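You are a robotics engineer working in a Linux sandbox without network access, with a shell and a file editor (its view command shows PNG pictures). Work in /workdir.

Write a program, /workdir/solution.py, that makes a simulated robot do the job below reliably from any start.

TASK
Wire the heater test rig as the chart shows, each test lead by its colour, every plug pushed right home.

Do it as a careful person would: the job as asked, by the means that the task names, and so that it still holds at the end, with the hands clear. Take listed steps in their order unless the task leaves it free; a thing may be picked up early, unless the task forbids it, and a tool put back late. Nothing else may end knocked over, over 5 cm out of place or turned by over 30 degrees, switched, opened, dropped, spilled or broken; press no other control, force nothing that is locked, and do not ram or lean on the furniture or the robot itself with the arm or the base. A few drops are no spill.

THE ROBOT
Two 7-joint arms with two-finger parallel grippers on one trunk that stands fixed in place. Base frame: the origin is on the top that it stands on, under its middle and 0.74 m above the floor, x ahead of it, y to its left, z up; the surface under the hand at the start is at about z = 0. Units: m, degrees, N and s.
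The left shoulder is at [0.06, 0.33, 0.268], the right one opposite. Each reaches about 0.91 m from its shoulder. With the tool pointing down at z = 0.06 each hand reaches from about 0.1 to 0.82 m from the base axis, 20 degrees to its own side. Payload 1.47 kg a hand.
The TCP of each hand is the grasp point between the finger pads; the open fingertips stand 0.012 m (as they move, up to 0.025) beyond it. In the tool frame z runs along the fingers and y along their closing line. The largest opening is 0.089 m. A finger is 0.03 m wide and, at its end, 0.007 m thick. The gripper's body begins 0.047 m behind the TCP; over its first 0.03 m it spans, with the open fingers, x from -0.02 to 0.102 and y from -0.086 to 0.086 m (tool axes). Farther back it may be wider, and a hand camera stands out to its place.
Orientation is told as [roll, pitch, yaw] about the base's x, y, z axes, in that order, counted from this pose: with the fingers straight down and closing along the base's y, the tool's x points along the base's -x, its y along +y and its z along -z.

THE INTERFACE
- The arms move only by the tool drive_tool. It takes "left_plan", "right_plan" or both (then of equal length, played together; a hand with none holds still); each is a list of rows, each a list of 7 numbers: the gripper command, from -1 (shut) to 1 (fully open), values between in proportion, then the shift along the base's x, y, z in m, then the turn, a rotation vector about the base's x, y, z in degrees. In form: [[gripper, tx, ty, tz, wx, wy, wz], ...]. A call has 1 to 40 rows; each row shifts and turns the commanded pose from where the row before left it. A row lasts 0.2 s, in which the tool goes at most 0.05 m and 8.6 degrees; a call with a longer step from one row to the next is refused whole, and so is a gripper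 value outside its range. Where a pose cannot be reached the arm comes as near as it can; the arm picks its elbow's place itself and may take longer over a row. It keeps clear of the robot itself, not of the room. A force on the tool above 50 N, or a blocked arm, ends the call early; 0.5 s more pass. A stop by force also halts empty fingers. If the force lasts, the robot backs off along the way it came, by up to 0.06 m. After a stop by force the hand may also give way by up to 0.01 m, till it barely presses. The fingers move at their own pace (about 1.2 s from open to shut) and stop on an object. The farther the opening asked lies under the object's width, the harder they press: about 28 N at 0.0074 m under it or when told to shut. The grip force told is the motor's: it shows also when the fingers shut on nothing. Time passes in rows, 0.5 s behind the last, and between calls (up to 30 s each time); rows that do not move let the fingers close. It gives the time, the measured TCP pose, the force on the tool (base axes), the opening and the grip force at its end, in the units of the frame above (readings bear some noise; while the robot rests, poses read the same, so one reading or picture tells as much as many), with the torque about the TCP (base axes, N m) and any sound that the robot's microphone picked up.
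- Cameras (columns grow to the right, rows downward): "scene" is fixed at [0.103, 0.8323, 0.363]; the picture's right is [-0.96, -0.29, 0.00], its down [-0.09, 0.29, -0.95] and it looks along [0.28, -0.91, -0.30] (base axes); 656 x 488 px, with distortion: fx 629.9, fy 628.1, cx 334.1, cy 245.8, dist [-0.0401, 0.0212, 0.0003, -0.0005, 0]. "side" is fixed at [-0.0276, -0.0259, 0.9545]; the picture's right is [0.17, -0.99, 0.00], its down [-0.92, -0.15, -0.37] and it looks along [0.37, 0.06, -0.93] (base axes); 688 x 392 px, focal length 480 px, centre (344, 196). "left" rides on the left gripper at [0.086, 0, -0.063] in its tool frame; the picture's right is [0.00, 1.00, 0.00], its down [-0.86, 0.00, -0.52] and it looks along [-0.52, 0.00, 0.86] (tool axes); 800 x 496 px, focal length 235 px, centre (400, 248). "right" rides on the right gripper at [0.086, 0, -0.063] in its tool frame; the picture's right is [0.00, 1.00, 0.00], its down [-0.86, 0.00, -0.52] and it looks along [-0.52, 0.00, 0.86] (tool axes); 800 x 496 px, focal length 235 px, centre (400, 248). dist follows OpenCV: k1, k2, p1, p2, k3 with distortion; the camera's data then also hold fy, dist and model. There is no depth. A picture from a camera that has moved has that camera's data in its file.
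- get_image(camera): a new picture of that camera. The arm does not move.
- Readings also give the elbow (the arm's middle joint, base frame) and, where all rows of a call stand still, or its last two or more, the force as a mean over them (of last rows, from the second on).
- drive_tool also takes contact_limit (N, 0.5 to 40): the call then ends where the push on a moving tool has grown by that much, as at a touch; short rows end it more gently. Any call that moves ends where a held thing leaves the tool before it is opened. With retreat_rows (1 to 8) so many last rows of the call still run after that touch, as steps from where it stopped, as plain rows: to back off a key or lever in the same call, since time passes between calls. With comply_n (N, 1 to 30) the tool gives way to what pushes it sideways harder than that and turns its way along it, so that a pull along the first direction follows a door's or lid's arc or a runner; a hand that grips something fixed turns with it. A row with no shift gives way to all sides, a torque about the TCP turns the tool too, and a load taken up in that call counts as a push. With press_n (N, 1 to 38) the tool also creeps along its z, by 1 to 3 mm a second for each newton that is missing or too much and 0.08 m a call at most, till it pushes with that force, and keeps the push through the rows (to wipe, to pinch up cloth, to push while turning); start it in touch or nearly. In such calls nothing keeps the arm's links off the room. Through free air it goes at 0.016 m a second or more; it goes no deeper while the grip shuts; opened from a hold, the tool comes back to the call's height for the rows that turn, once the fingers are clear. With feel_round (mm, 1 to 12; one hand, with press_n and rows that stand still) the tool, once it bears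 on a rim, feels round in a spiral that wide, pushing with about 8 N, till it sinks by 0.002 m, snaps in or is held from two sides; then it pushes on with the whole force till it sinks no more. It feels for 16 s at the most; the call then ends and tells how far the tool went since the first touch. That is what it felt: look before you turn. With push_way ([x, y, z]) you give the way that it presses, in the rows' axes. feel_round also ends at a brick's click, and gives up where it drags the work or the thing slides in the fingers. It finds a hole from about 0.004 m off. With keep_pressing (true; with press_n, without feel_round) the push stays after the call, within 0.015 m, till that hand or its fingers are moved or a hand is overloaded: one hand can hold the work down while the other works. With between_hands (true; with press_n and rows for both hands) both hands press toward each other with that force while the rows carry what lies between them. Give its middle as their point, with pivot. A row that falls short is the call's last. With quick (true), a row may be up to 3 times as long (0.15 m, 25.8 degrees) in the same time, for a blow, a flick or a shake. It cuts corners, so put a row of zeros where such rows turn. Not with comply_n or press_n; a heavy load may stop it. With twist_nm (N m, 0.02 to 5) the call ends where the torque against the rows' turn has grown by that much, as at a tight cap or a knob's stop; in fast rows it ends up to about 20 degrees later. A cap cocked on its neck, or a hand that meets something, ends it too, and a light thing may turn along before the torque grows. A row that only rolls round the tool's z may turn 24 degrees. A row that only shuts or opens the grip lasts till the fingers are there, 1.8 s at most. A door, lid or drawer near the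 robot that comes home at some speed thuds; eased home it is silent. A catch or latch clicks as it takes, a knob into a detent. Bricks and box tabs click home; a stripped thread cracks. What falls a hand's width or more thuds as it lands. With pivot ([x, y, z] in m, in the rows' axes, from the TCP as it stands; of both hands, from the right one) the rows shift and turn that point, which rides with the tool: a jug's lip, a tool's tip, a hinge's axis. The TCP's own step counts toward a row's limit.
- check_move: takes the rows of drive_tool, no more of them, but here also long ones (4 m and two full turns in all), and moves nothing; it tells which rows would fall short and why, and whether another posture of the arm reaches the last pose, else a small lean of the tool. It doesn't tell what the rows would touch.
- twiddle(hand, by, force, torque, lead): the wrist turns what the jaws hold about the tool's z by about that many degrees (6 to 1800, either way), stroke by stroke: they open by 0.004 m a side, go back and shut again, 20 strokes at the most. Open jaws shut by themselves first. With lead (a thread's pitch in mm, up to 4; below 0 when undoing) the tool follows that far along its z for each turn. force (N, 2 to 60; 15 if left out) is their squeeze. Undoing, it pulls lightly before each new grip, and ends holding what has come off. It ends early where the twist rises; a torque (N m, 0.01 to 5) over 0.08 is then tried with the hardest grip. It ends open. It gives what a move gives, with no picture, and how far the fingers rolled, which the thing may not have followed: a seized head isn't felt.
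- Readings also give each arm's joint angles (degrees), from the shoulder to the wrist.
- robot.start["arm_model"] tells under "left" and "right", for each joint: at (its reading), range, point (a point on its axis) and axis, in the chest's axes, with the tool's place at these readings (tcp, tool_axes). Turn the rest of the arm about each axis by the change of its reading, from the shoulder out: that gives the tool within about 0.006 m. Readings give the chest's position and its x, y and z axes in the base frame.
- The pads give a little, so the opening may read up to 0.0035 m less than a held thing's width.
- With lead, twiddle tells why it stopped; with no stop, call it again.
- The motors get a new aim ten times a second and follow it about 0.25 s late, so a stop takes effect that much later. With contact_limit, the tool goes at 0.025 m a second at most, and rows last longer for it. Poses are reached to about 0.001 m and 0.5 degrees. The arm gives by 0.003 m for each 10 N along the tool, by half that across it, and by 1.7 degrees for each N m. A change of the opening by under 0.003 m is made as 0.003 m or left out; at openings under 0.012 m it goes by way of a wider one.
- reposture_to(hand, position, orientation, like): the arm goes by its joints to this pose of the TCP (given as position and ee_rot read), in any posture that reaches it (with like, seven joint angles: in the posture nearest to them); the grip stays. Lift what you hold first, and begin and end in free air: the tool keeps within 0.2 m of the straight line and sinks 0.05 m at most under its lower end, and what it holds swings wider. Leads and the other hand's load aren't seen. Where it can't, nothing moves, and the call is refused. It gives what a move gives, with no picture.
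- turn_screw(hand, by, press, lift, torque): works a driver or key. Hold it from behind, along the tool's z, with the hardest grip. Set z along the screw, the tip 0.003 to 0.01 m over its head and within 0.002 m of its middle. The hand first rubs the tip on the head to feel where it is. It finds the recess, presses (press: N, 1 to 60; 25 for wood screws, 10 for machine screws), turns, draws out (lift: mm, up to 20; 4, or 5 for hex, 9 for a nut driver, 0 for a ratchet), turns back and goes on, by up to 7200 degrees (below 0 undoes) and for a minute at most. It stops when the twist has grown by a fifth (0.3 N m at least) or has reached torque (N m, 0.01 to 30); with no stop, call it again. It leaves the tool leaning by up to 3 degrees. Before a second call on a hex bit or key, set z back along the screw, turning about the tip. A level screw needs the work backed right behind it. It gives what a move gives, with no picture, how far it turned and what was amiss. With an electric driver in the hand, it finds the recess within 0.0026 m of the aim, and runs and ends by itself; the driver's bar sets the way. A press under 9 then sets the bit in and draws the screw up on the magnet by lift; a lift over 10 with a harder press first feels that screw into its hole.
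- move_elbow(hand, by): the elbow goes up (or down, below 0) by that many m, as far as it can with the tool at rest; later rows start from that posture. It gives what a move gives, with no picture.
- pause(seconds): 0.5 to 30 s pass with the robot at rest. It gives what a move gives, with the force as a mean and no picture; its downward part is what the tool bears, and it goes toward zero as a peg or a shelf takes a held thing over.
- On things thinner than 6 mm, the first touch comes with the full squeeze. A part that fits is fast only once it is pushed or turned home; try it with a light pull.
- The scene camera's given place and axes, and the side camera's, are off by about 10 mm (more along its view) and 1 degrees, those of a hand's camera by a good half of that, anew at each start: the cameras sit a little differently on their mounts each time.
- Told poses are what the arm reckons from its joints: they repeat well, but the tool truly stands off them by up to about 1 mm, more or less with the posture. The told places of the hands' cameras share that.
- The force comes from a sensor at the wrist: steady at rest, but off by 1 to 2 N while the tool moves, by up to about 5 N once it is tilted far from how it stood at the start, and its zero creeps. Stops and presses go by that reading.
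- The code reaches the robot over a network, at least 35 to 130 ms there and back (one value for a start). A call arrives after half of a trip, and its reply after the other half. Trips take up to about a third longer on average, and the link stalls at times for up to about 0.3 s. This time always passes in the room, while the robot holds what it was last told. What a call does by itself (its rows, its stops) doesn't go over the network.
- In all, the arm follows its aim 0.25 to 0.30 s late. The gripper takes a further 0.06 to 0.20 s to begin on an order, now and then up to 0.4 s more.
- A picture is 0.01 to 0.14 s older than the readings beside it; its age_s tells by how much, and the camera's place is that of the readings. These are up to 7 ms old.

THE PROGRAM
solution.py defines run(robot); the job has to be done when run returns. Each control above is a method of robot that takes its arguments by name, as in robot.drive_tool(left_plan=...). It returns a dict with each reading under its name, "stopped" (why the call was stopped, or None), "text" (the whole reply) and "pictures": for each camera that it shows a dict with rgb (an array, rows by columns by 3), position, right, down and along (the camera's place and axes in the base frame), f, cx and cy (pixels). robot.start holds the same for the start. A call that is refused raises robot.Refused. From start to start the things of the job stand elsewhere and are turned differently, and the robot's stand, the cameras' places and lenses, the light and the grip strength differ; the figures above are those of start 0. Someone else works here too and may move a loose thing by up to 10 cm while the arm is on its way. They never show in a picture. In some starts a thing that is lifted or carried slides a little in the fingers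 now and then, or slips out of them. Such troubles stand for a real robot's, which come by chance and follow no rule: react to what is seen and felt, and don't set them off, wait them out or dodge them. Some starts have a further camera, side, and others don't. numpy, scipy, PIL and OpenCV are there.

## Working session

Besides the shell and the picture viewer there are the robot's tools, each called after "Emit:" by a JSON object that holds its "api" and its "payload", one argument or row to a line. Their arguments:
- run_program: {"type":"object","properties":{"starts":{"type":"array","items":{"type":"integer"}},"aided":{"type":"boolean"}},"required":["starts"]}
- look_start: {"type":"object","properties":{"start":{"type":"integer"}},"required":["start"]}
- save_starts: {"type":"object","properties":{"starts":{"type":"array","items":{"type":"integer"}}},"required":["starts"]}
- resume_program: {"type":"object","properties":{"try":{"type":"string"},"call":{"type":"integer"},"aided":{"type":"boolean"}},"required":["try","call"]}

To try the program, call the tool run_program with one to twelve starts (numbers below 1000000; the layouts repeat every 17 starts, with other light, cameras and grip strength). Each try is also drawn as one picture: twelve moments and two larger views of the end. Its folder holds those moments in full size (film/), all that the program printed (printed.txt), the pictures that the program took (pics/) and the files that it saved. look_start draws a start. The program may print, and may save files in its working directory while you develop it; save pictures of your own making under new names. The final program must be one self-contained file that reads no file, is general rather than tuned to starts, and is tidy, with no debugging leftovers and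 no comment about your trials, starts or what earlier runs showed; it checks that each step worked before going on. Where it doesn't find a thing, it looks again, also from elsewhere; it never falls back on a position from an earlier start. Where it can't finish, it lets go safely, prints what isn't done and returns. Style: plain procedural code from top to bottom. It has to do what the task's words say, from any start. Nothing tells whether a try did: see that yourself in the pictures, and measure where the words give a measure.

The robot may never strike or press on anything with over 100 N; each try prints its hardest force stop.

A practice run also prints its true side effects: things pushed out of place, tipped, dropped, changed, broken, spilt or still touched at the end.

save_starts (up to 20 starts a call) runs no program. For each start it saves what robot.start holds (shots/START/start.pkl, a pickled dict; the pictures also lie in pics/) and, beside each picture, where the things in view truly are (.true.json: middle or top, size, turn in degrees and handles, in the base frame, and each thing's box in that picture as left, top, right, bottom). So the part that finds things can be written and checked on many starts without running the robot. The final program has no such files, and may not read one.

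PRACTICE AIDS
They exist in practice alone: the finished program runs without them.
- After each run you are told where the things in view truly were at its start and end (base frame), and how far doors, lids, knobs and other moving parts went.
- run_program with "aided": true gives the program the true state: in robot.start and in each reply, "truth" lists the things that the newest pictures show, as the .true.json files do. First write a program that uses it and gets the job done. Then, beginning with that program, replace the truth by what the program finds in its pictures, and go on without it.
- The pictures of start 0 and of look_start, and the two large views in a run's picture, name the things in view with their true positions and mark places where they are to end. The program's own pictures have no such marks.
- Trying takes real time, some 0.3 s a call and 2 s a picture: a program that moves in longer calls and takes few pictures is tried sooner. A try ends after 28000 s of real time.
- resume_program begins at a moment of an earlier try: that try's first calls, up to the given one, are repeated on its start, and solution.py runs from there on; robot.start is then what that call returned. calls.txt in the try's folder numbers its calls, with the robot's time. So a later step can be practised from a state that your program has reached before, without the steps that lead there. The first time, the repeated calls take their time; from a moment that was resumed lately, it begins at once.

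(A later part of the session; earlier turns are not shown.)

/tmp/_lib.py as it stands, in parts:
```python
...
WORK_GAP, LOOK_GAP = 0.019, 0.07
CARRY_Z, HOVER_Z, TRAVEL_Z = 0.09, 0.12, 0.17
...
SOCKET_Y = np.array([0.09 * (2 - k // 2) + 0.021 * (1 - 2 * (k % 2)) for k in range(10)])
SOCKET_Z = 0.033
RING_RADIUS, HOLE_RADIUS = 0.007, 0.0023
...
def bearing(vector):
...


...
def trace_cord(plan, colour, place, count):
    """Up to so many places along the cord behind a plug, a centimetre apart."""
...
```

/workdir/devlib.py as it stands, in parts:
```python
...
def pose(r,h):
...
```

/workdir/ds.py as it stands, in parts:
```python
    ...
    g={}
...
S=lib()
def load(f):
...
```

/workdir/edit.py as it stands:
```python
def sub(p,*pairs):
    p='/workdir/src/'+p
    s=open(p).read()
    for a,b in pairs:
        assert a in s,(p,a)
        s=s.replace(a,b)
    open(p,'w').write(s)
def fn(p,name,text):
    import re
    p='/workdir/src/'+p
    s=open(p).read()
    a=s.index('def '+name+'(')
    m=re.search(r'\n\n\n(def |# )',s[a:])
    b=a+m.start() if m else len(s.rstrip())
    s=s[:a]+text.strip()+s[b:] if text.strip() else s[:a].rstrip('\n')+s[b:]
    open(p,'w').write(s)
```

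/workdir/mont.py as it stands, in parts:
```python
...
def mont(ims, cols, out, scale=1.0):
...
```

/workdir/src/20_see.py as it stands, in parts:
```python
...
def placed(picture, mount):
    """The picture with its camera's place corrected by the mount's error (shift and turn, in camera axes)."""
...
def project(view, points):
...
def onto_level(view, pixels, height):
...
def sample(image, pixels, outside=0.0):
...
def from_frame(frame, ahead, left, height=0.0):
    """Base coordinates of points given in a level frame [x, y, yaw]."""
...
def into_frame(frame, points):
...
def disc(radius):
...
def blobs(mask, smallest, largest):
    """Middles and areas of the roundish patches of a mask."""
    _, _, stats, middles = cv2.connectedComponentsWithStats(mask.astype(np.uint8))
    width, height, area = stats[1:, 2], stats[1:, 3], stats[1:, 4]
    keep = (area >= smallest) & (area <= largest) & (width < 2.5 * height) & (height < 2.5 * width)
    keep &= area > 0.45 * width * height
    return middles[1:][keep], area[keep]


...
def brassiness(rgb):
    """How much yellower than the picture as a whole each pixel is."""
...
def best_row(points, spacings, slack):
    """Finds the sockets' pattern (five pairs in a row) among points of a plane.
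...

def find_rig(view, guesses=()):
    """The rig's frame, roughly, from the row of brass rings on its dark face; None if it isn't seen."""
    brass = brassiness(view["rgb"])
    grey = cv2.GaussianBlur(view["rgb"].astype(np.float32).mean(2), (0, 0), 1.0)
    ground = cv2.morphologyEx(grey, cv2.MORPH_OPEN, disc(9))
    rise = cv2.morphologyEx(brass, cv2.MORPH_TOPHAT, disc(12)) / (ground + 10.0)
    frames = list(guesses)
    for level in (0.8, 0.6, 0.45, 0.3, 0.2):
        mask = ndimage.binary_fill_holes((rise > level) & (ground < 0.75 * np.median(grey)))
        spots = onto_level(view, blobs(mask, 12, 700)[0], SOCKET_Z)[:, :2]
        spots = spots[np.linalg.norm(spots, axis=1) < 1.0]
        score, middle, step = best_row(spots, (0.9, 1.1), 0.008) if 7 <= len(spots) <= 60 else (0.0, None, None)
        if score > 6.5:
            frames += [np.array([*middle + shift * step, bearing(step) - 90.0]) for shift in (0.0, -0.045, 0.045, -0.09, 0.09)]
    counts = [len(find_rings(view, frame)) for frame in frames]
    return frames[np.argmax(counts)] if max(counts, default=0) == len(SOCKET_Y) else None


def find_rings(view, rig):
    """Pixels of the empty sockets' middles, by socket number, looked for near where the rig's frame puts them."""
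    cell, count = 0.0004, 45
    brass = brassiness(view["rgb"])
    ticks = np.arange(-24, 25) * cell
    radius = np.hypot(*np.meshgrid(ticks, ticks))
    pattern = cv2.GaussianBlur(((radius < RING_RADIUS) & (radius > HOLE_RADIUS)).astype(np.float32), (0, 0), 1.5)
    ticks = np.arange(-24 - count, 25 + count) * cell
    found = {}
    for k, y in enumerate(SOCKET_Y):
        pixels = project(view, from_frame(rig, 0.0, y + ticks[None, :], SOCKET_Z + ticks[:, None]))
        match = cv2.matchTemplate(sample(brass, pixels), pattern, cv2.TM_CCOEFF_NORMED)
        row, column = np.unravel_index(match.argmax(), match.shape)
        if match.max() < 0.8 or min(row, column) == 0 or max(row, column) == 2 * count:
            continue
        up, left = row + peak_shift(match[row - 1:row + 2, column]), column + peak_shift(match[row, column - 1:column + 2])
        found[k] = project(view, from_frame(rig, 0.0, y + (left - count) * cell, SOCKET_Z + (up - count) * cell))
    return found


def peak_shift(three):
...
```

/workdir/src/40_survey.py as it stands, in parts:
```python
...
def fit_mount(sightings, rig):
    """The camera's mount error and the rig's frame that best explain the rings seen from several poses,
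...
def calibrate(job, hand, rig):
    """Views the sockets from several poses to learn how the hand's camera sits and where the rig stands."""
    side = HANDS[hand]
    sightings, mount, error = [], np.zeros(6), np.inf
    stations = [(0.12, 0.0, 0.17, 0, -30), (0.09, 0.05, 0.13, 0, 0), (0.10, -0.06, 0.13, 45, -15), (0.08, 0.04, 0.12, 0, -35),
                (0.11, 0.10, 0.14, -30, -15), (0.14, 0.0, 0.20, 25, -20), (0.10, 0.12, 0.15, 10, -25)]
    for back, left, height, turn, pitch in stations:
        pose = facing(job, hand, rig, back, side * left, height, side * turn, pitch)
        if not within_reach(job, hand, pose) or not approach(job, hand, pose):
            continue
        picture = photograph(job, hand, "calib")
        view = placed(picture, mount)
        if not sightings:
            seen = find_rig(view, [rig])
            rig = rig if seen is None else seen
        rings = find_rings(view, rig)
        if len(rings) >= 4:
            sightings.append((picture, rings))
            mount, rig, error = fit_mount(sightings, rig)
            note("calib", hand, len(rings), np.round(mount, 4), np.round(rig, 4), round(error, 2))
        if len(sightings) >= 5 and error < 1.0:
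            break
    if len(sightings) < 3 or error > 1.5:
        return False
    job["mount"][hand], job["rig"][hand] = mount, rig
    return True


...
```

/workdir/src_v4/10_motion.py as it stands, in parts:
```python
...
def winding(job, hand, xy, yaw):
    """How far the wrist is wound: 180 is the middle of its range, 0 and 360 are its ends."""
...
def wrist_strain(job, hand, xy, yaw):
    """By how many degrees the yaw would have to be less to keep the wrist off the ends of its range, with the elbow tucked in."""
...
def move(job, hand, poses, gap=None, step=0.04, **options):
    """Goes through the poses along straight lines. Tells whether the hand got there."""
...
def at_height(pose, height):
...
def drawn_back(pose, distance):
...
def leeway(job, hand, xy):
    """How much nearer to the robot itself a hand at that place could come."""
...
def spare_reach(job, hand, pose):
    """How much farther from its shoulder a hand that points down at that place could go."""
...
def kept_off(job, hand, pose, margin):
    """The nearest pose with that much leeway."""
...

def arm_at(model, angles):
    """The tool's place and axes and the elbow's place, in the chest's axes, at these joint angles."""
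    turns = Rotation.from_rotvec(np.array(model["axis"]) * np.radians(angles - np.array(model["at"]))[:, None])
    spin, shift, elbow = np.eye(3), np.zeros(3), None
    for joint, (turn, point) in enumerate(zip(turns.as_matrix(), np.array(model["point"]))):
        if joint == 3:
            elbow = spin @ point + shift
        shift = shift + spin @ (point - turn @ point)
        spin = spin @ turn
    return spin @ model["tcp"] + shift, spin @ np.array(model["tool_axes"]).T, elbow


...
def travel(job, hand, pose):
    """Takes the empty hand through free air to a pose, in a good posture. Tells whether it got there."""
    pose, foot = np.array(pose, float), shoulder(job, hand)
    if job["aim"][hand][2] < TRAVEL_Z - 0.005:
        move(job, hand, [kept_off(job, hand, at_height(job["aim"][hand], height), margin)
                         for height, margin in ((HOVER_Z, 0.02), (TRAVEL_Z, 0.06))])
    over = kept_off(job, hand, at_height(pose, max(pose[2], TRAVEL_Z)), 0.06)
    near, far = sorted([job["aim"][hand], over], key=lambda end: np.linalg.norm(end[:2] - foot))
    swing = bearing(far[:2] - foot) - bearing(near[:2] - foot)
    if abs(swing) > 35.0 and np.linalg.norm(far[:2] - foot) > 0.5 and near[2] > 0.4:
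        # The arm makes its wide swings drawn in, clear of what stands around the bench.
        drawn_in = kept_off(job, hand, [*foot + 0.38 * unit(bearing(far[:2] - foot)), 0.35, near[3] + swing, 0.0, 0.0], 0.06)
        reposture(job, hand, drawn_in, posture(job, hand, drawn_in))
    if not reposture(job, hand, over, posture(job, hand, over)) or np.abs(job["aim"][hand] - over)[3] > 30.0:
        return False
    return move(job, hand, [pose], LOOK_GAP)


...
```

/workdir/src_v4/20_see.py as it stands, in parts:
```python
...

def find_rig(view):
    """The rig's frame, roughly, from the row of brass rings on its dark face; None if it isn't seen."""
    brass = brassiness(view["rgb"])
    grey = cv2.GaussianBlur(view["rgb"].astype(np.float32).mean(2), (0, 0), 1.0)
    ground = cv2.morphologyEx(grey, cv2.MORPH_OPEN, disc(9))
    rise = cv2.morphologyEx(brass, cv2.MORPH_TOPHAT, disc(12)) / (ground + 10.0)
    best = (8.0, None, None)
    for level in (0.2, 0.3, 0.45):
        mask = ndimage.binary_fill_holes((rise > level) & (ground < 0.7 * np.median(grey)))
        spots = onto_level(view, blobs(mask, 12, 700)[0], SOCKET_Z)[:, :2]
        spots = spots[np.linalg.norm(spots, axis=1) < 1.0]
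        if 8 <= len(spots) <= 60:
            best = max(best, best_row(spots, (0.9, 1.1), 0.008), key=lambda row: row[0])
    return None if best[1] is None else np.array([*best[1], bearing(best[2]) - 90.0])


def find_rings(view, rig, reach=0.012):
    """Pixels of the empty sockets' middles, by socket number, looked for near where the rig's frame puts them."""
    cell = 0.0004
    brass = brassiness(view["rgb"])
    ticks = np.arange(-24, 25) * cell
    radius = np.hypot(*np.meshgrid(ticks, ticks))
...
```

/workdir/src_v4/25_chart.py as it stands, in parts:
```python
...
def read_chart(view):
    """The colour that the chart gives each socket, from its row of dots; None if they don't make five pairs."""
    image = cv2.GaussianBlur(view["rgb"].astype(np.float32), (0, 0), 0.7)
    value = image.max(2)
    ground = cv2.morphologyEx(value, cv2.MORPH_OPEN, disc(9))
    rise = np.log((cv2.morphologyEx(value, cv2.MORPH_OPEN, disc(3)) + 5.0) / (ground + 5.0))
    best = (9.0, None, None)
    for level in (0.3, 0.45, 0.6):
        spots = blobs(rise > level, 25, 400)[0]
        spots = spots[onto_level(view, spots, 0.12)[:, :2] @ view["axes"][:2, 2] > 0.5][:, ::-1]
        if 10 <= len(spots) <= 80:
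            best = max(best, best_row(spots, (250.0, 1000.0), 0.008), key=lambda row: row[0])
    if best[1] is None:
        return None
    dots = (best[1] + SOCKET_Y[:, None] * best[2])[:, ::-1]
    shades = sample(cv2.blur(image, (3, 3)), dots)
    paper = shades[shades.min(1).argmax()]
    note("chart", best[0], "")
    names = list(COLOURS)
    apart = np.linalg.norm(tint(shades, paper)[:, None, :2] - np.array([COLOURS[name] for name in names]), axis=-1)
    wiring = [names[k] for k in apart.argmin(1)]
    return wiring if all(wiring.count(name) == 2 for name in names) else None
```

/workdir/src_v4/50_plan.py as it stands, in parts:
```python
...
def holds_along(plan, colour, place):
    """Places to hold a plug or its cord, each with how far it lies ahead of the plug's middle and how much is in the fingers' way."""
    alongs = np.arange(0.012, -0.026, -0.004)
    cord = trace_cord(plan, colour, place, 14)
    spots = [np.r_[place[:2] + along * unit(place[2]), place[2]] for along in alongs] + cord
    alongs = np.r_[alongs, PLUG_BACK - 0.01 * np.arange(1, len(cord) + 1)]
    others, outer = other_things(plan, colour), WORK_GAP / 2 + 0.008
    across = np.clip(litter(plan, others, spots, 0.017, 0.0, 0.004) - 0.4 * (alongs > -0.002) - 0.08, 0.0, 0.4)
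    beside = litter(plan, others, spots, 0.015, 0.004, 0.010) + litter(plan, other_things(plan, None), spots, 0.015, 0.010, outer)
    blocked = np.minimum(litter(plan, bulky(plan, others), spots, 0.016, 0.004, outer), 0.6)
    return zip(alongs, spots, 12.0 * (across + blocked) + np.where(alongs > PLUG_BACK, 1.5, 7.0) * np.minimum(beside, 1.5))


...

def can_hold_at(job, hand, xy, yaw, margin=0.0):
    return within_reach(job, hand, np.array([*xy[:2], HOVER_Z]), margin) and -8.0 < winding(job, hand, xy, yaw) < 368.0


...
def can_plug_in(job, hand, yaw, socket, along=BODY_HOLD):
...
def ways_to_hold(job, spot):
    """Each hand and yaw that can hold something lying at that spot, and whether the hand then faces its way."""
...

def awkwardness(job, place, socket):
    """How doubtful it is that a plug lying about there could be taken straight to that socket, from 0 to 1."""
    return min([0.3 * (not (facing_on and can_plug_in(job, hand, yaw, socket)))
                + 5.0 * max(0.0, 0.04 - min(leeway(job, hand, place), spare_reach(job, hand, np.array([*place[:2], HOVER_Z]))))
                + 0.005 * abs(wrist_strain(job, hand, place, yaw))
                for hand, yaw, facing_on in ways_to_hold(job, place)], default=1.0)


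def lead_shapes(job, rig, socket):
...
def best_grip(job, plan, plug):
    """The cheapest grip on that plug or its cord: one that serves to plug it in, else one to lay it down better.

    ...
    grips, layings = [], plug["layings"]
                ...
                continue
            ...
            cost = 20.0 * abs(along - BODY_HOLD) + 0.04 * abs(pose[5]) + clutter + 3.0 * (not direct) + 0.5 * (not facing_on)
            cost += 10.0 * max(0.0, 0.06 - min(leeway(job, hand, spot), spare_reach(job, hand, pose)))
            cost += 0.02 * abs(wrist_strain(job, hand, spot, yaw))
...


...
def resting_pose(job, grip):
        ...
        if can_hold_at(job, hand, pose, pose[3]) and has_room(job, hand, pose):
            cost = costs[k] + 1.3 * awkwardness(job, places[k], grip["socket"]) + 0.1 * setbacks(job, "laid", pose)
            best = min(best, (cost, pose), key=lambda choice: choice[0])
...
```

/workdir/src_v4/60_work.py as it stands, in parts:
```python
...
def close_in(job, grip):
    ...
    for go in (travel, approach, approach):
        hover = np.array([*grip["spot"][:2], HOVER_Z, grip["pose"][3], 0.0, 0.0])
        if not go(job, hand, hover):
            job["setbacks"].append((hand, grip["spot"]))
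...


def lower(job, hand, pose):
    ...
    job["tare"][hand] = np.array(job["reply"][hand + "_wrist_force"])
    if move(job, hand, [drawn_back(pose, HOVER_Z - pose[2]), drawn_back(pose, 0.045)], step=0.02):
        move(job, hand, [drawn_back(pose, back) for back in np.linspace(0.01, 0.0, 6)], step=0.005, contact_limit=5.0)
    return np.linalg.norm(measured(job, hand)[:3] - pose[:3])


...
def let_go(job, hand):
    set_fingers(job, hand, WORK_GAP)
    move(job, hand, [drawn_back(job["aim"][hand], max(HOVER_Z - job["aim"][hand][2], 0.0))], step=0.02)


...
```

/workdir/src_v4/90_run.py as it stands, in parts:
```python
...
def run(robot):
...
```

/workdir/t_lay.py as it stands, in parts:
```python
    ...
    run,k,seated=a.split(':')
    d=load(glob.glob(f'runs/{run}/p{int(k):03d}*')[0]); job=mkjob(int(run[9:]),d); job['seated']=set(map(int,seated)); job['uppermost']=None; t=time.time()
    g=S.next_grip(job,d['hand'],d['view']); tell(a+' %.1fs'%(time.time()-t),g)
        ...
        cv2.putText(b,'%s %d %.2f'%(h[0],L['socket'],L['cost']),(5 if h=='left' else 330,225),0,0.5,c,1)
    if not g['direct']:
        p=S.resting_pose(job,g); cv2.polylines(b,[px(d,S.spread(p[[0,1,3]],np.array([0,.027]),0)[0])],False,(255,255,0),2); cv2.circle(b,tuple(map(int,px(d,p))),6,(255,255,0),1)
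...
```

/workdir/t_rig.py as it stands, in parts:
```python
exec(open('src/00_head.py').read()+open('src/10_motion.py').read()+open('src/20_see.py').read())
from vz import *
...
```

```bash
cd /workdir && cat > /tmp/c.py <<'EOF'
import sys; sys.path.insert(0,'/workdir')
from ds import *
ims=[]
for f in ['runs/017_start61/p007_calib.pkl']+[sorted(glob.glob(f'runs/01*_start{s}/p000*'))[-1] for s in (29,25,30)]:
    d=load(f); view=S.placed(d['pic'],np.zeros(6))
    brass = S.brassiness(view["rgb"])
    grey = cv2.GaussianBlur(view["rgb"].astype(np.float32).mean(2), (0, 0), 1.0)
    ground = cv2.morphologyEx(grey, cv2.MORPH_OPEN, S.disc(9))
    rise = cv2.morphologyEx(brass, cv2.MORPH_TOPHAT, S.disc(12)) / (ground + 10.0)
    im=np.dstack([(ground < 0.75 * np.median(grey))*90,np.clip(rise*300,0,255),np.clip(rise*300,0,255)]).astype(np.uint8)
    ims.append(im[150:330])
mont(ims,2,'v/a.png')
EOF
python3 /tmp/c.py
```

```text
(no output)
```

View /workdir/v/a.png

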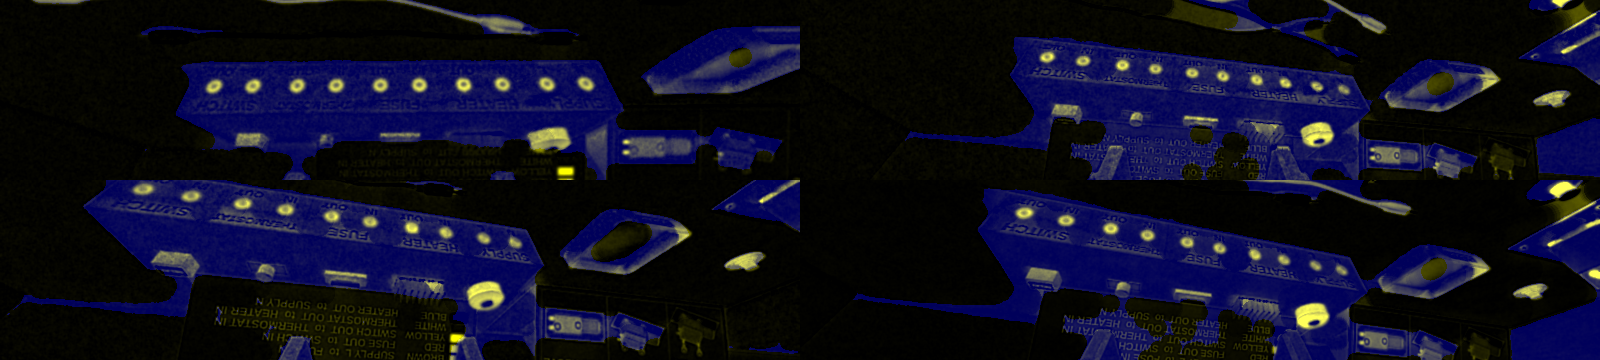

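```bash
cd /workdir && cat > /tmp/c.py <<'EOF'
import sys; sys.path.insert(0,'/workdir')
from ds import *
np.set_printoptions(suppress=True,linewidth=200)
true=np.array([.3861,.0123,-14.42])
for f in ['runs/017_start61/p007_calib.pkl','runs/017_start61/p008_calib.pkl']:
    d=load(f); view=S.placed(d['pic'],np.zeros(6))
    brass = S.brassiness(view["rgb"])
    grey = cv2.GaussianBlur(view["rgb"].astype(np.float32).mean(2), (0, 0), 1.0)
    ground = cv2.morphologyEx(grey, cv2.MORPH_OPEN, S.disc(9))
    rise = cv2.morphologyEx(brass, cv2.MORPH_TOPHAT, S.disc(12)) / (ground + 10.0)
    for level in (0.6,0.45,0.3):
        mask = S.ndimage.binary_fill_holes((rise > level) & (ground < 0.75 * np.median(grey)))
        spots = S.onto_level(view, S.blobs(mask, 12, 700)[0], S.SOCKET_Z)[:, :2]; spots = spots[np.linalg.norm(spots, axis=1) < 1.0]
        sc,m,st=S.best_row(spots,(0.75,1.3),0.008); fr=np.r_[m,S.bearing(st)-90]
        print(level,len(spots),round(sc,1),np.round(S.into_frame(true,m),3),round(np.linalg.norm(st),3),len(S.find_rings(view,fr)))
sight=[]
for k in range(7,14):
    d=load(f'runs/017_start61/p{k:03d}_calib.pkl'); sight.append((d['pic'],S.find_rings(S.placed(d['pic'],np.zeros(6)),true)))
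print(*[np.round(x,4) for x in S.fit_mount(sight,true)])
EOF
python3 /tmp/c.py; cat runs/01[4-7]*/log.txt | grep "^calib" | tr -d '[]' | awk '{print $4,$5,$6}' | python3 -c "
import sys,numpy as np;a=np.loadtxt(sys.stdin);print(a.std(0),np.abs(a).max(0))"
```

```text
0.6 14 9.0 [ 0.016 -0.001] 1.114 2
0.45 14 10.0 [ 0.016 -0.   ] 1.128 3
0.3 18 10.0 [ 0.016 -0.001] 1.116 2
0.6 7 2.0 [-0.023 -0.106] 1.07 0
0.45 20 9.9 [0.021 0.016] 1.161 0
0.3 18 10.0 [0.019 0.013] 1.128 0
[ 0.     -0.0076  0.0156  0.0057  0.0011  0.0044] [  0.3863   0.0124 -14.3955] 0.2473
[0.00278614 0.00353451 0.00601473] [0.0072 0.0151 0.0169]
```

```bash
cd /workdir && cat > /tmp/e4.py <<'EOF'
import sys; sys.path.insert(0,'/workdir')
from edit import *
fn('20_see.py','find_rig','''
def find_rig(view):
    """The rig's frame, roughly, from the row of brass rings on its dark face; None if it isn't seen."""
    brass = brassiness(view["rgb"])
    grey = cv2.GaussianBlur(view["rgb"].astype(np.float32).mean(2), (0, 0), 1.0)
    ground = cv2.morphologyEx(grey, cv2.MORPH_OPEN, disc(9))
    rise = cv2.morphologyEx(brass, cv2.MORPH_TOPHAT, disc(12)) / (ground + 10.0)
    best = (8.0, None, None)
    for level in (0.6, 0.45, 0.3, 0.2):
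        mask = ndimage.binary_fill_holes((rise > level) & (ground < 0.75 * np.median(grey)))
        spots = onto_level(view, blobs(mask, 12, 700), SOCKET_Z)[:, :2]
        spots = spots[np.linalg.norm(spots, axis=1) < 1.0]
        if 8 <= len(spots) <= 60:
            best = max(best, best_row(spots, (0.8, 1.27), 0.006), key=lambda row: row[0])
    _, middle, step = best
    if middle is None:
        return None
    # The row's true length tells how far it is from the camera.
    rig = np.r_[view["eye"][:2] + (middle - view["eye"][:2]) / np.linalg.norm(step), bearing(step) - 90.0]
    return rig if len(find_rings(view, rig)) >= 4 else None
''')
fn('20_see.py','find_rings','''
def find_rings(view, rig):
    """Pixels of the empty sockets' middles, by socket number, looked for near where the rig's frame puts them."""
    cell, half, aside, above = 0.0004, 24, 45, 60
    brass = brassiness(view["rgb"])
    radius = cell * np.hypot(*np.mgrid[-half:half + 1, -half:half + 1])
    pattern = cv2.GaussianBlur(((radius < RING_RADIUS) & (radius > HOLE_RADIUS)).astype(np.float32), (0, 0), 1.5)
    ups, lefts = cell * np.mgrid[-half - above:half + above + 1, -half - aside:half + aside + 1]
    found = {}
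    for k, y in enumerate(SOCKET_Y):
        pixels = project(view, from_frame(rig, 0.0, y + lefts, SOCKET_Z + ups))
        match = cv2.matchTemplate(sample(brass, pixels), pattern, cv2.TM_CCOEFF_NORMED)
        row, column = np.unravel_index(match.argmax(), match.shape)
        if match.max() > 0.8 and 0 < row < 2 * above and 0 < column < 2 * aside:
            up = row - above + peak_shift(match[row - 1:row + 2, column])
            left = column - aside + peak_shift(match[row, column - 1:column + 2])
            found[k] = project(view, from_frame(rig, 0.0, y + left * cell, SOCKET_Z + up * cell))
    return found
''')
sub('20_see.py',('"""Middles and areas of the roundish','"""Middles of the roundish'),('return middles[1:][keep], area[keep]','return middles[1:][keep]'))
sub('25_chart.py',('25, 400)[0]','25, 400)'))
sub('40_survey.py',('''        if not sightings:
            seen = find_rig(view, [rig])
            rig = rig if seen is None else seen
        rings = find_rings(view, rig)
''','''        rings, seen = find_rings(view, rig), None if sightings else find_rig(view)
        if seen is not None and len(find_rings(view, seen)) >= len(rings):
            rig, rings = seen, find_rings(view, seen)
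'''))
EOF
python3 /tmp/e4.py && python3 t_rig2.py; cat > t_cal.py <<'EOF'
from ds import *
from multiprocessing import Pool
cv2.setNumThreads(1)
def one(run):
    ov=sorted(glob.glob(run+'/*over*'))
    if not ov: return ''
    true=load(ov[-1])['rig']; out=[]
    ds=[load(f) for f in sorted(glob.glob(run+'/p*calib*'))]
    for h in S.HANDS:
        sight=[];mount=np.zeros(6);rig=true+[0.01,0.045,1]; e=9
        for d in [d for d in ds if d['hand']==h]:
            view=S.placed(d['pic'],mount)
            rings, seen = S.find_rings(view, rig), None if sight else S.find_rig(view)
            if seen is not None and len(S.find_rings(view, seen)) >= len(rings): rig, rings = seen, S.find_rings(view, seen)
            if len(rings)>=4: sight.append((d['pic'],rings)); mount,rig,e=S.fit_mount(sight,rig)
        off=np.linalg.norm(rig[:2]-true[:2])*1e3
        if len(sight)<4 or e>0.6 or off>3: out.append('%s%d/%.1f/%.0f'%(h[0],len(sight),e,off))
    return run[14:]+':'+','.join(out) if out else ''
with Pool(4) as p: print(*[x for x in p.map(one,[r for r in sorted(glob.glob('runs/0*_start*')) if int(r[5:8])>=6]) if x])
EOF
python3 t_cal.py
```

```text
0:s,c,c 1:s,c,c 10:s,c,c 11:s,c,c 15:s-0,s-3,c,c(-17,4) 16:s,c,c 6:s,c,c 7:s,c,c 8:s,c,c 0:s,c,c 11:s,c,c 15:s-0,s-3,c,c(-17,3) 2:s,c,c 3:s,c,c 8:s,c,c     17:s,c,c 18:s,c,c 23:s,c,c 25:s,c,c 28:s,c,c 29:s,c,c 30:s,c,c 32:s-0,s-3,c,c  17:s,c,c 18:s,c,c 23:s,c,c 25:s,c,c 38:s,c,c 40:s,c,c 41:s,c,c 42:s,c,c 46:s,c,c 49:s-1,s-5,c,c 50:s,c,c 54:s(-14,-1),c(-15,-1),c 57:s,c,c 58:s,c,c 59:s,c,c  51:s(12,0),c(13,-1),c 52:s,c,c(13,4) 53:s,c,c 55:s,c,c 56:s,c,c 60:s,c,c 61:s,c,c 62:s(12,6),c(14,6),c 63:s,c,c 64:s,c,c 65:s,c,c 83:s-0,s-3,c,c
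0:l5/0.6/1 15:l4/0.7/1,r5/0.8/0 7:l5/0.6/2 15:r5/0.8/0
```

```bash
cd /workdir && python3 - <<'EOF'
from edit import *
sub('20_see.py',('len(find_rings(view, rig)) >= 4 else','len(find_rings(view, rig)) >= 2 else'))
EOF
python3 t_rig2.py | tr ' ' '\n' | grep "s-" | paste -s; ./lg.sh 017_start83 | sed -E "s/ order \([^)]*\)//" | cut -c1-60 | grep OK; python3 ov.py 017_start83:12,16,18,20,26,28,30,39,41,46,53,57; grep -m1 -A6 "^plan brown 4 left direct" runs/017_start83/log.txt | sed -E 's/ F \[[^]]*\] gap [0-9.]+//; s/, /,/g' | cut -c1-130
```

```text
15:s-0,s,c,c(-17,4)	15:s-0,s,c,c(-17,3)	32:s-0,s,c,c	49:s-1,s,c,c	83:s-0,s,c,c
014 whi2 Ld c0.3 t 11.7 0 p12 OK
016 bro1 Rd c0.0 t 11.7 0.6 fly 1 0.59 f20 OK
037 blu3 Rd c0.0 t 11.7 0 fly 0 0.69 f13 OK
043 blu3 Ld c0.7 t 11.7 0.1 f19 OK
051 yel9 Rd c0.0 t 11.7 0.2 fly 6 310 f16 OK
055 yel9 Rd c0.6 t 11.7 0 f14 OK
061 bro4 Rd c4.0 t 12.3 0 f13 OK
063 red8 Rd c0.0 t 11.7 0.3 fly 5 130 f13 OK
065 red8 Rd c0.3 t 11.7 -0.1 f14 OK 94/-0.7 96/-1.5 95/-0.5 
plan brown 4 left direct cost 0.49 along -0.008 roll 0 mess 0.00 [ 0.2627 -0.2812 -2.9201] -3
   581.5 r 0 [0.3552,-0.3301,0.6106] [-0.1,0.1,-45.2] el [0.09,-0.3,0.56] q [-67,-10,50,51,10,135,-144] reposture  
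   582.3 r 1 [0.3197,-0.3299,0.6093] [0.2,-0.1,-44.7] el [0.06,-0.27,0.56] q [-65,-19,36,59,16,136,-154]   
   584.5 l 0 [0.2027,-0.0216,0.3501] [-0.1,0.2,-23.0] el [-0.07,0.3,0.53] q [3,-33,48,115,24,89,-158] reposture  
   586.7 l 0 [0.3031,-0.2685,0.1693] [-0.1,0.1,-2.8] el [0.14,0.12,0.47] q [68,38,0,73,0,69,-115] reposture  
   587.5 l 2 [0.2961,-0.2706,0.1627] [-0.1,0.1,-2.8] el [0.14,0.12,0.47] q [68,38,1,74,0,68,-114]   
   588.9 l 4 [0.3018,-0.269,0.1709] [-0.1,0.1,-2.8] el [0.15,0.13,0.47] q [67,38,2,73,-1,69,-114]   
```

View /workdir/v/a.png

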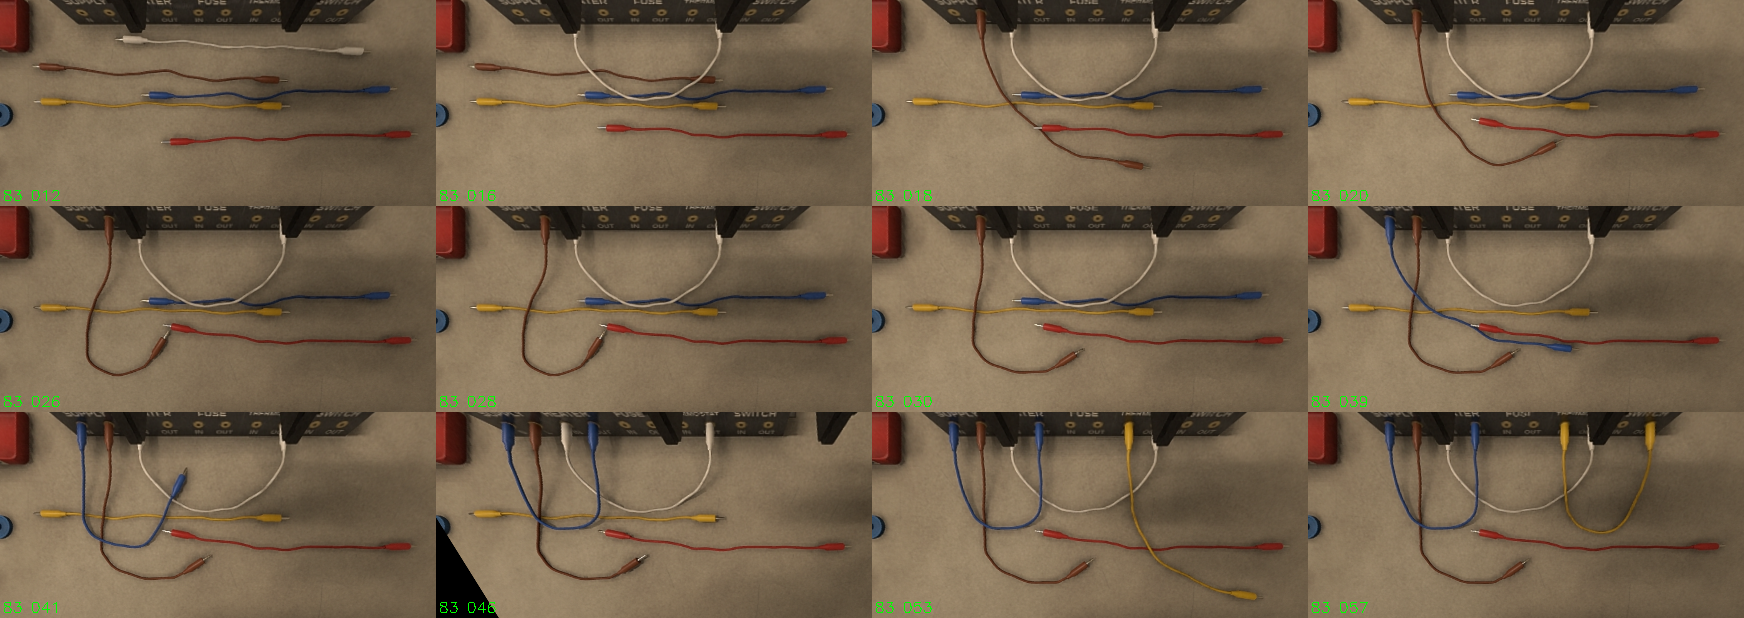

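```bash
cd /workdir && grep -h -B3 "^refused" runs/017*/log.txt | grep -E "^plan|^close" | sort | uniq -c | cut -c1-120 | head; grep -h -B2 "^refused" runs/017_start6[15]/log.txt | sed -E 's/ F \[[^]]*\] gap [0-9.]+//; s/, /,/g' | cut -c1-120
```

```text
   686.3 l 4 [0.1471,0.0942,0.0903] [-0.2,-0.1,-96.3] el [-0.08,0.39,0.52] q [35,-38,41,169,34,47,129] {'contact_limit':
   687.6 l 0 [0.1472,0.0932,0.0906] [-0.2,0.1,-96.3] el [-0.18,0.34,0.45] q [14,-57,64,166,56,65,112] reposture  
refused it found no way there; nothing moved
--
lay down [ -0.216   0.04  -92.478]
   812.0 l 4 [0.1503,0.1128,0.0903] [-0.1,0.1,-106.5] el [-0.08,0.41,0.52] q [39,-41,35,172,31,48,119] {'contact_limit':
refused it found no way there; nothing moved
--
   203.8 l 4 [0.1333,0.0819,0.0904] [0.0,0.1,114.9] el [-0.08,0.39,0.52] q [35,-38,45,167,36,48,-18] {'contact_limit': 7
   205.1 l 0 [0.1337,0.0816,0.0902] [0.1,0.1,114.9] el [-0.18,0.35,0.45] q [16,-56,65,164,57,64,-34] reposture  
refused it found no way there; nothing moved
```

```bash
cd /workdir && grep "^plan brown 4 left" runs/017_start83/log.txt | cut -c1-120 | sed -n '4,8p'; cat src/x_probe.py | head -30
```

```text
plan brown 4 left direct cost 0.75 along -0.020 roll 0 mess 0.00 [  0.2769  -0.3457 332.4999] -28
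plan brown 4 left direct cost 4.74 along -0.020 roll 0 mess 0.00 [  0.2769  -0.3458 332.4651] -28
plan brown 4 left direct cost 8.73 along -0.020 roll 0 mess 0.00 [  0.2769  -0.3458 332.352 ] -28
plan brown 4 left direct cost 12.73 along -0.020 roll 0 mess 0.00 [  0.2769  -0.3457 332.4999] -28
plan brown 4 left relay cost 7.10 along -0.167 roll 0 mess 0.00 [  0.2764  -0.3457 333.0625] 249


def run(robot):
    import re
    job = {"robot": robot, "reply": robot.pause(seconds=0.5), "gap": {hand: WORK_GAP for hand in HANDS}, "out": set(HANDS),
           "mount": {}, "rig": {}, "wiring": None, "seated": set(), "setbacks": [], "heard": ""}
    job["aim"] = {hand: measured(job, hand) for hand in HANDS}
    shown=0
    for hand in ("left",):
        take_turn(job,hand)
        for xy0,way in (((0.28,0.0),(-1,0)),((0.28,-0.06),(-1,0)),((0.28,-0.12),(-1,0)),((0.28,0.08),(-1,0)),((0.16,-0.05),(0,-1)),((0.28,-0.05),(0,-1))):
          for rel in (-60,0,90,180,240):
            yaw=wound_yaw(job,hand,xy0,rel)
            out=[]
            ok=travel(job,hand,[0.28,xy0[1],0.17,yaw,0,0])
            for z in (0.025,0.12,0.17,0.3,0.42):
                rows=[[-0.55,0,0,z-0.17,0,0,0],[-0.55,xy0[0]-0.28,0,0,0,0,0]]+[[-0.55,0.01*way[0],0.01*way[1],0,0,0,0]]*28
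                r=robot.check_move(**{hand+"_plan":rows})
                if shown<2: note({k:v for k,v in r.items()}); shown+=1
                m=re.search(r'row (\d+)',r["text"]) if 'short' in r["text"] else None
                k=int(m.group(1))-3 if m else 28
                out.append(round(100*(xy0[0]-0.01*k if way[0] else xy0[1]-0.01*k)))
            note("PROBE",xy0,way,rel,ok,out)
    note(robot.check_move(left_plan=[[0,0,0,0.01,0,0,0]]))
```

```bash
cd /workdir && python3 - <<'EOF'
import glob,re,numpy as np
S={};miss=0;n=0
for f in glob.glob('runs/01[67]*/log.txt'):
    for l in open(f):
        if l.startswith('plugs'):
            c=l.split()[1]; v=eval(l[l.index('['):]); n+=1
            S.setdefault(c,[]).append(max([p[3] for p in v],default=0))
            if S[c][-1]<0.8: print(f[5:16],l.strip())
for c,v in S.items(): print(c,len(v),np.round(np.percentile(v,[0,2,10,50]),2))
EOF
```

```text
white 58 [0.9  0.9  0.95 0.96]
brown 128 [0.85 0.85 0.97 0.98]
red 212 [0.95 0.97 0.98 0.98]
yellow 204 [0.96 0.96 0.97 0.98]
blue 140 [0.85 0.97 0.97 0.98]
```

```bash
cd /workdir && cat > /tmp/e5.py <<'EOF'
import sys; sys.path.insert(0,'/workdir')
from edit import *
sub('10_motion.py',('''        move(job, hand, [kept_off(job, hand, at_height(job["aim"][hand], height), margin)
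                         for height, margin in ((HOVER_Z, 0.02), (TRAVEL_Z, 0.06))])
    over = kept_off(job, hand, at_height(pose, max(pose[2], TRAVEL_Z)), 0.06)
''','''        move(job, hand, [above(job, hand, job["aim"][hand], height) for height in (HOVER_Z, TRAVEL_Z)])
    over = above(job, hand, pose, max(pose[2], TRAVEL_Z))
'''),
('''    return move(job, hand, [pose], LOOK_GAP)
''','''    return move(job, hand, [at_height(over, pose[2]), pose], LOOK_GAP)
'''),
('''def arm_at(''','''def above(job, hand, pose, height):
    """The pose at that height over this one; the higher it is, the more room the hand needs beside the robot itself."""
    return kept_off(job, hand, at_height(pose, height), np.interp(height, [CARRY_Z, HOVER_Z, TRAVEL_Z], [0.0, 0.025, 0.06]))


def arm_at('''))
fn('50_plan.py','can_hold_at','''
def elbow_room(job, hand, xy):
    """How far that place on the bench lies within the stretch that this hand can come down on."""
    return min(leeway(job, hand, xy), spare_reach(job, hand, above(job, hand, xy, TRAVEL_Z)) + 0.005)


def can_hold_at(job, hand, xy, yaw, margin=0.0):
    return -8.0 < winding(job, hand, xy, yaw) < 368.0 and elbow_room(job, hand, xy) > margin
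''')
fn('50_plan.py','awkwardness','''
def awkwardness(job, place, socket):
    """How doubtful it is that a plug coming to lie about there could be taken straight to that socket."""
    return np.mean([min([0.45 * (not (facing_on and can_plug_in(job, hand, yaw, socket)))
                         + 8.0 * max(0.0, 0.04 - elbow_room(job, hand, place)) + 0.003 * abs(wrist_strain(job, hand, place, yaw))
                         for hand, yaw, facing_on in ways_to_hold(job, place + [0.0, 0.0, turn])], default=2.0)
                    for turn in (-20.0, 20.0)])
''')
sub('50_plan.py',('0.06 - min(leeway(job, hand, spot), spare_reach(job, hand, pose)))','0.06 - elbow_room(job, hand, spot))'),
('1.3 * awkwardness(','2.5 * awkwardness('),('trace_cord(plan, colour, place, 14)','trace_cord(plan, colour, place, 20)'))
sub('60_work.py',('''        hover = np.array([*grip["spot"][:2], HOVER_Z, grip["pose"][3], 0.0, 0.0])
''','''        hover = above(job, hand, [*grip["spot"][:2], 0.0, grip["pose"][3], 0.0, 0.0], HOVER_Z)
'''),
('''    if move(job, hand, [drawn_back(pose, HOVER_Z - pose[2]), drawn_back(pose, 0.045)], step=0.02):
''','''    way = [above(job, hand, drawn_back(pose, height - pose[2]), height) for height in (HOVER_Z, CARRY_Z)]
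    if move(job, hand, way + [drawn_back(pose, 0.07 - pose[2])], step=0.02):
'''),
('''    move(job, hand, [drawn_back(job["aim"][hand], max(HOVER_Z - job["aim"][hand][2], 0.0))], step=0.02)
''','''    move(job, hand, [drawn_back(job["aim"][hand], max(CARRY_Z - job["aim"][hand][2], 0.0))], step=0.02)
'''))
EOF
python3 /tmp/e5.py && ./build.sh && sed -i "s/job\['uppermost'\]=None; t=/job['uppermost']=os.environ.get('U'); t=/; s/    if not g\['direct'\]:/    if not g['direct'] or os.environ.get('R'):\n        job['aim']={g['hand']:g['pose']}; t=time.time(); S.resting_pose(job,g); print('rest %.1fs'%(time.time()-t))/" t_lay.py && U=brown R=1 python3 t_lay.py 017_start83:18:271 017_start83:20:271 017_start83:26:271 017_start83:30:271 && cp v/a.png v/b.png && python3 t_lay.py 017_start83:16:27 017_start83:51:27103 017_start83:12: 016_start59:32:01234578 && python3 -c "
import cv2,numpy as np; cv2.imwrite('v/a.png',np.vstack([cv2.imread('v/b.png'),cv2.imread('v/a.png')]))"
```

```text
017_start83:18:271 2.1s brown 4 right relay cost 3.16 along -0.008 roll 0 mess 0.00 289
rest 0.5s
017_start83:20:271 1.9s brown 4 right relay cost 3.30 along -0.008 roll 0 mess 0.00 327
rest 0.4s
017_start83:26:271 2.1s brown 4 left direct cost 0.49 along -0.008 roll 0 mess 0.00 -3
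rest 0.1s
017_start83:30:271 2.0s brown 4 left relay cost 6.89 along -0.177 roll 0 mess 0.00 244
rest 0.4s
017_start83:16:27 2.9s brown 1 right direct cost 0.00 along -0.008 roll 0 mess 0.00 118
017_start83:51:27103 1.1s brown 4 left relay cost 6.90 along -0.177 roll 0 mess 0.00 245
rest 0.5s
017_start83:12: 4.4s white 7 right direct cost 0.32 along -0.008 roll 8 mess 0.00 301
016_start59:32:01234578 0.5s yellow 9 left relay cost 4.24 along -0.067 roll 0 mess 0.00 273
rest 0.3s
```

View /workdir/v/a.png

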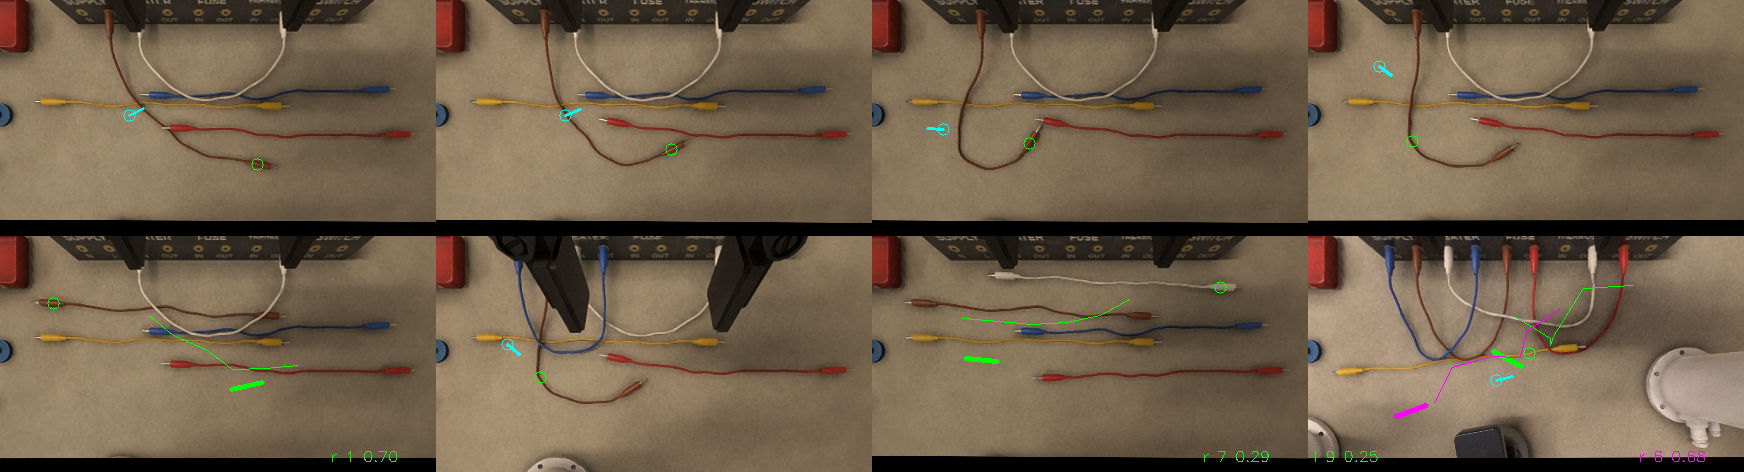

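```bash
cd /workdir && python3 - <<'EOF'
from edit import *
sub('60_work.py',('''max(CARRY_Z - job["aim"][hand][2], 0.0))], step=0.02)''','''max(CARRY_Z + 0.015 - job["aim"][hand][2], 0.0))], step=0.02)'''))
EOF
./build.sh; python3 -m pyflakes solution.py 2>&1 | head
```

```text
python3.13: No module named pyflakes
```

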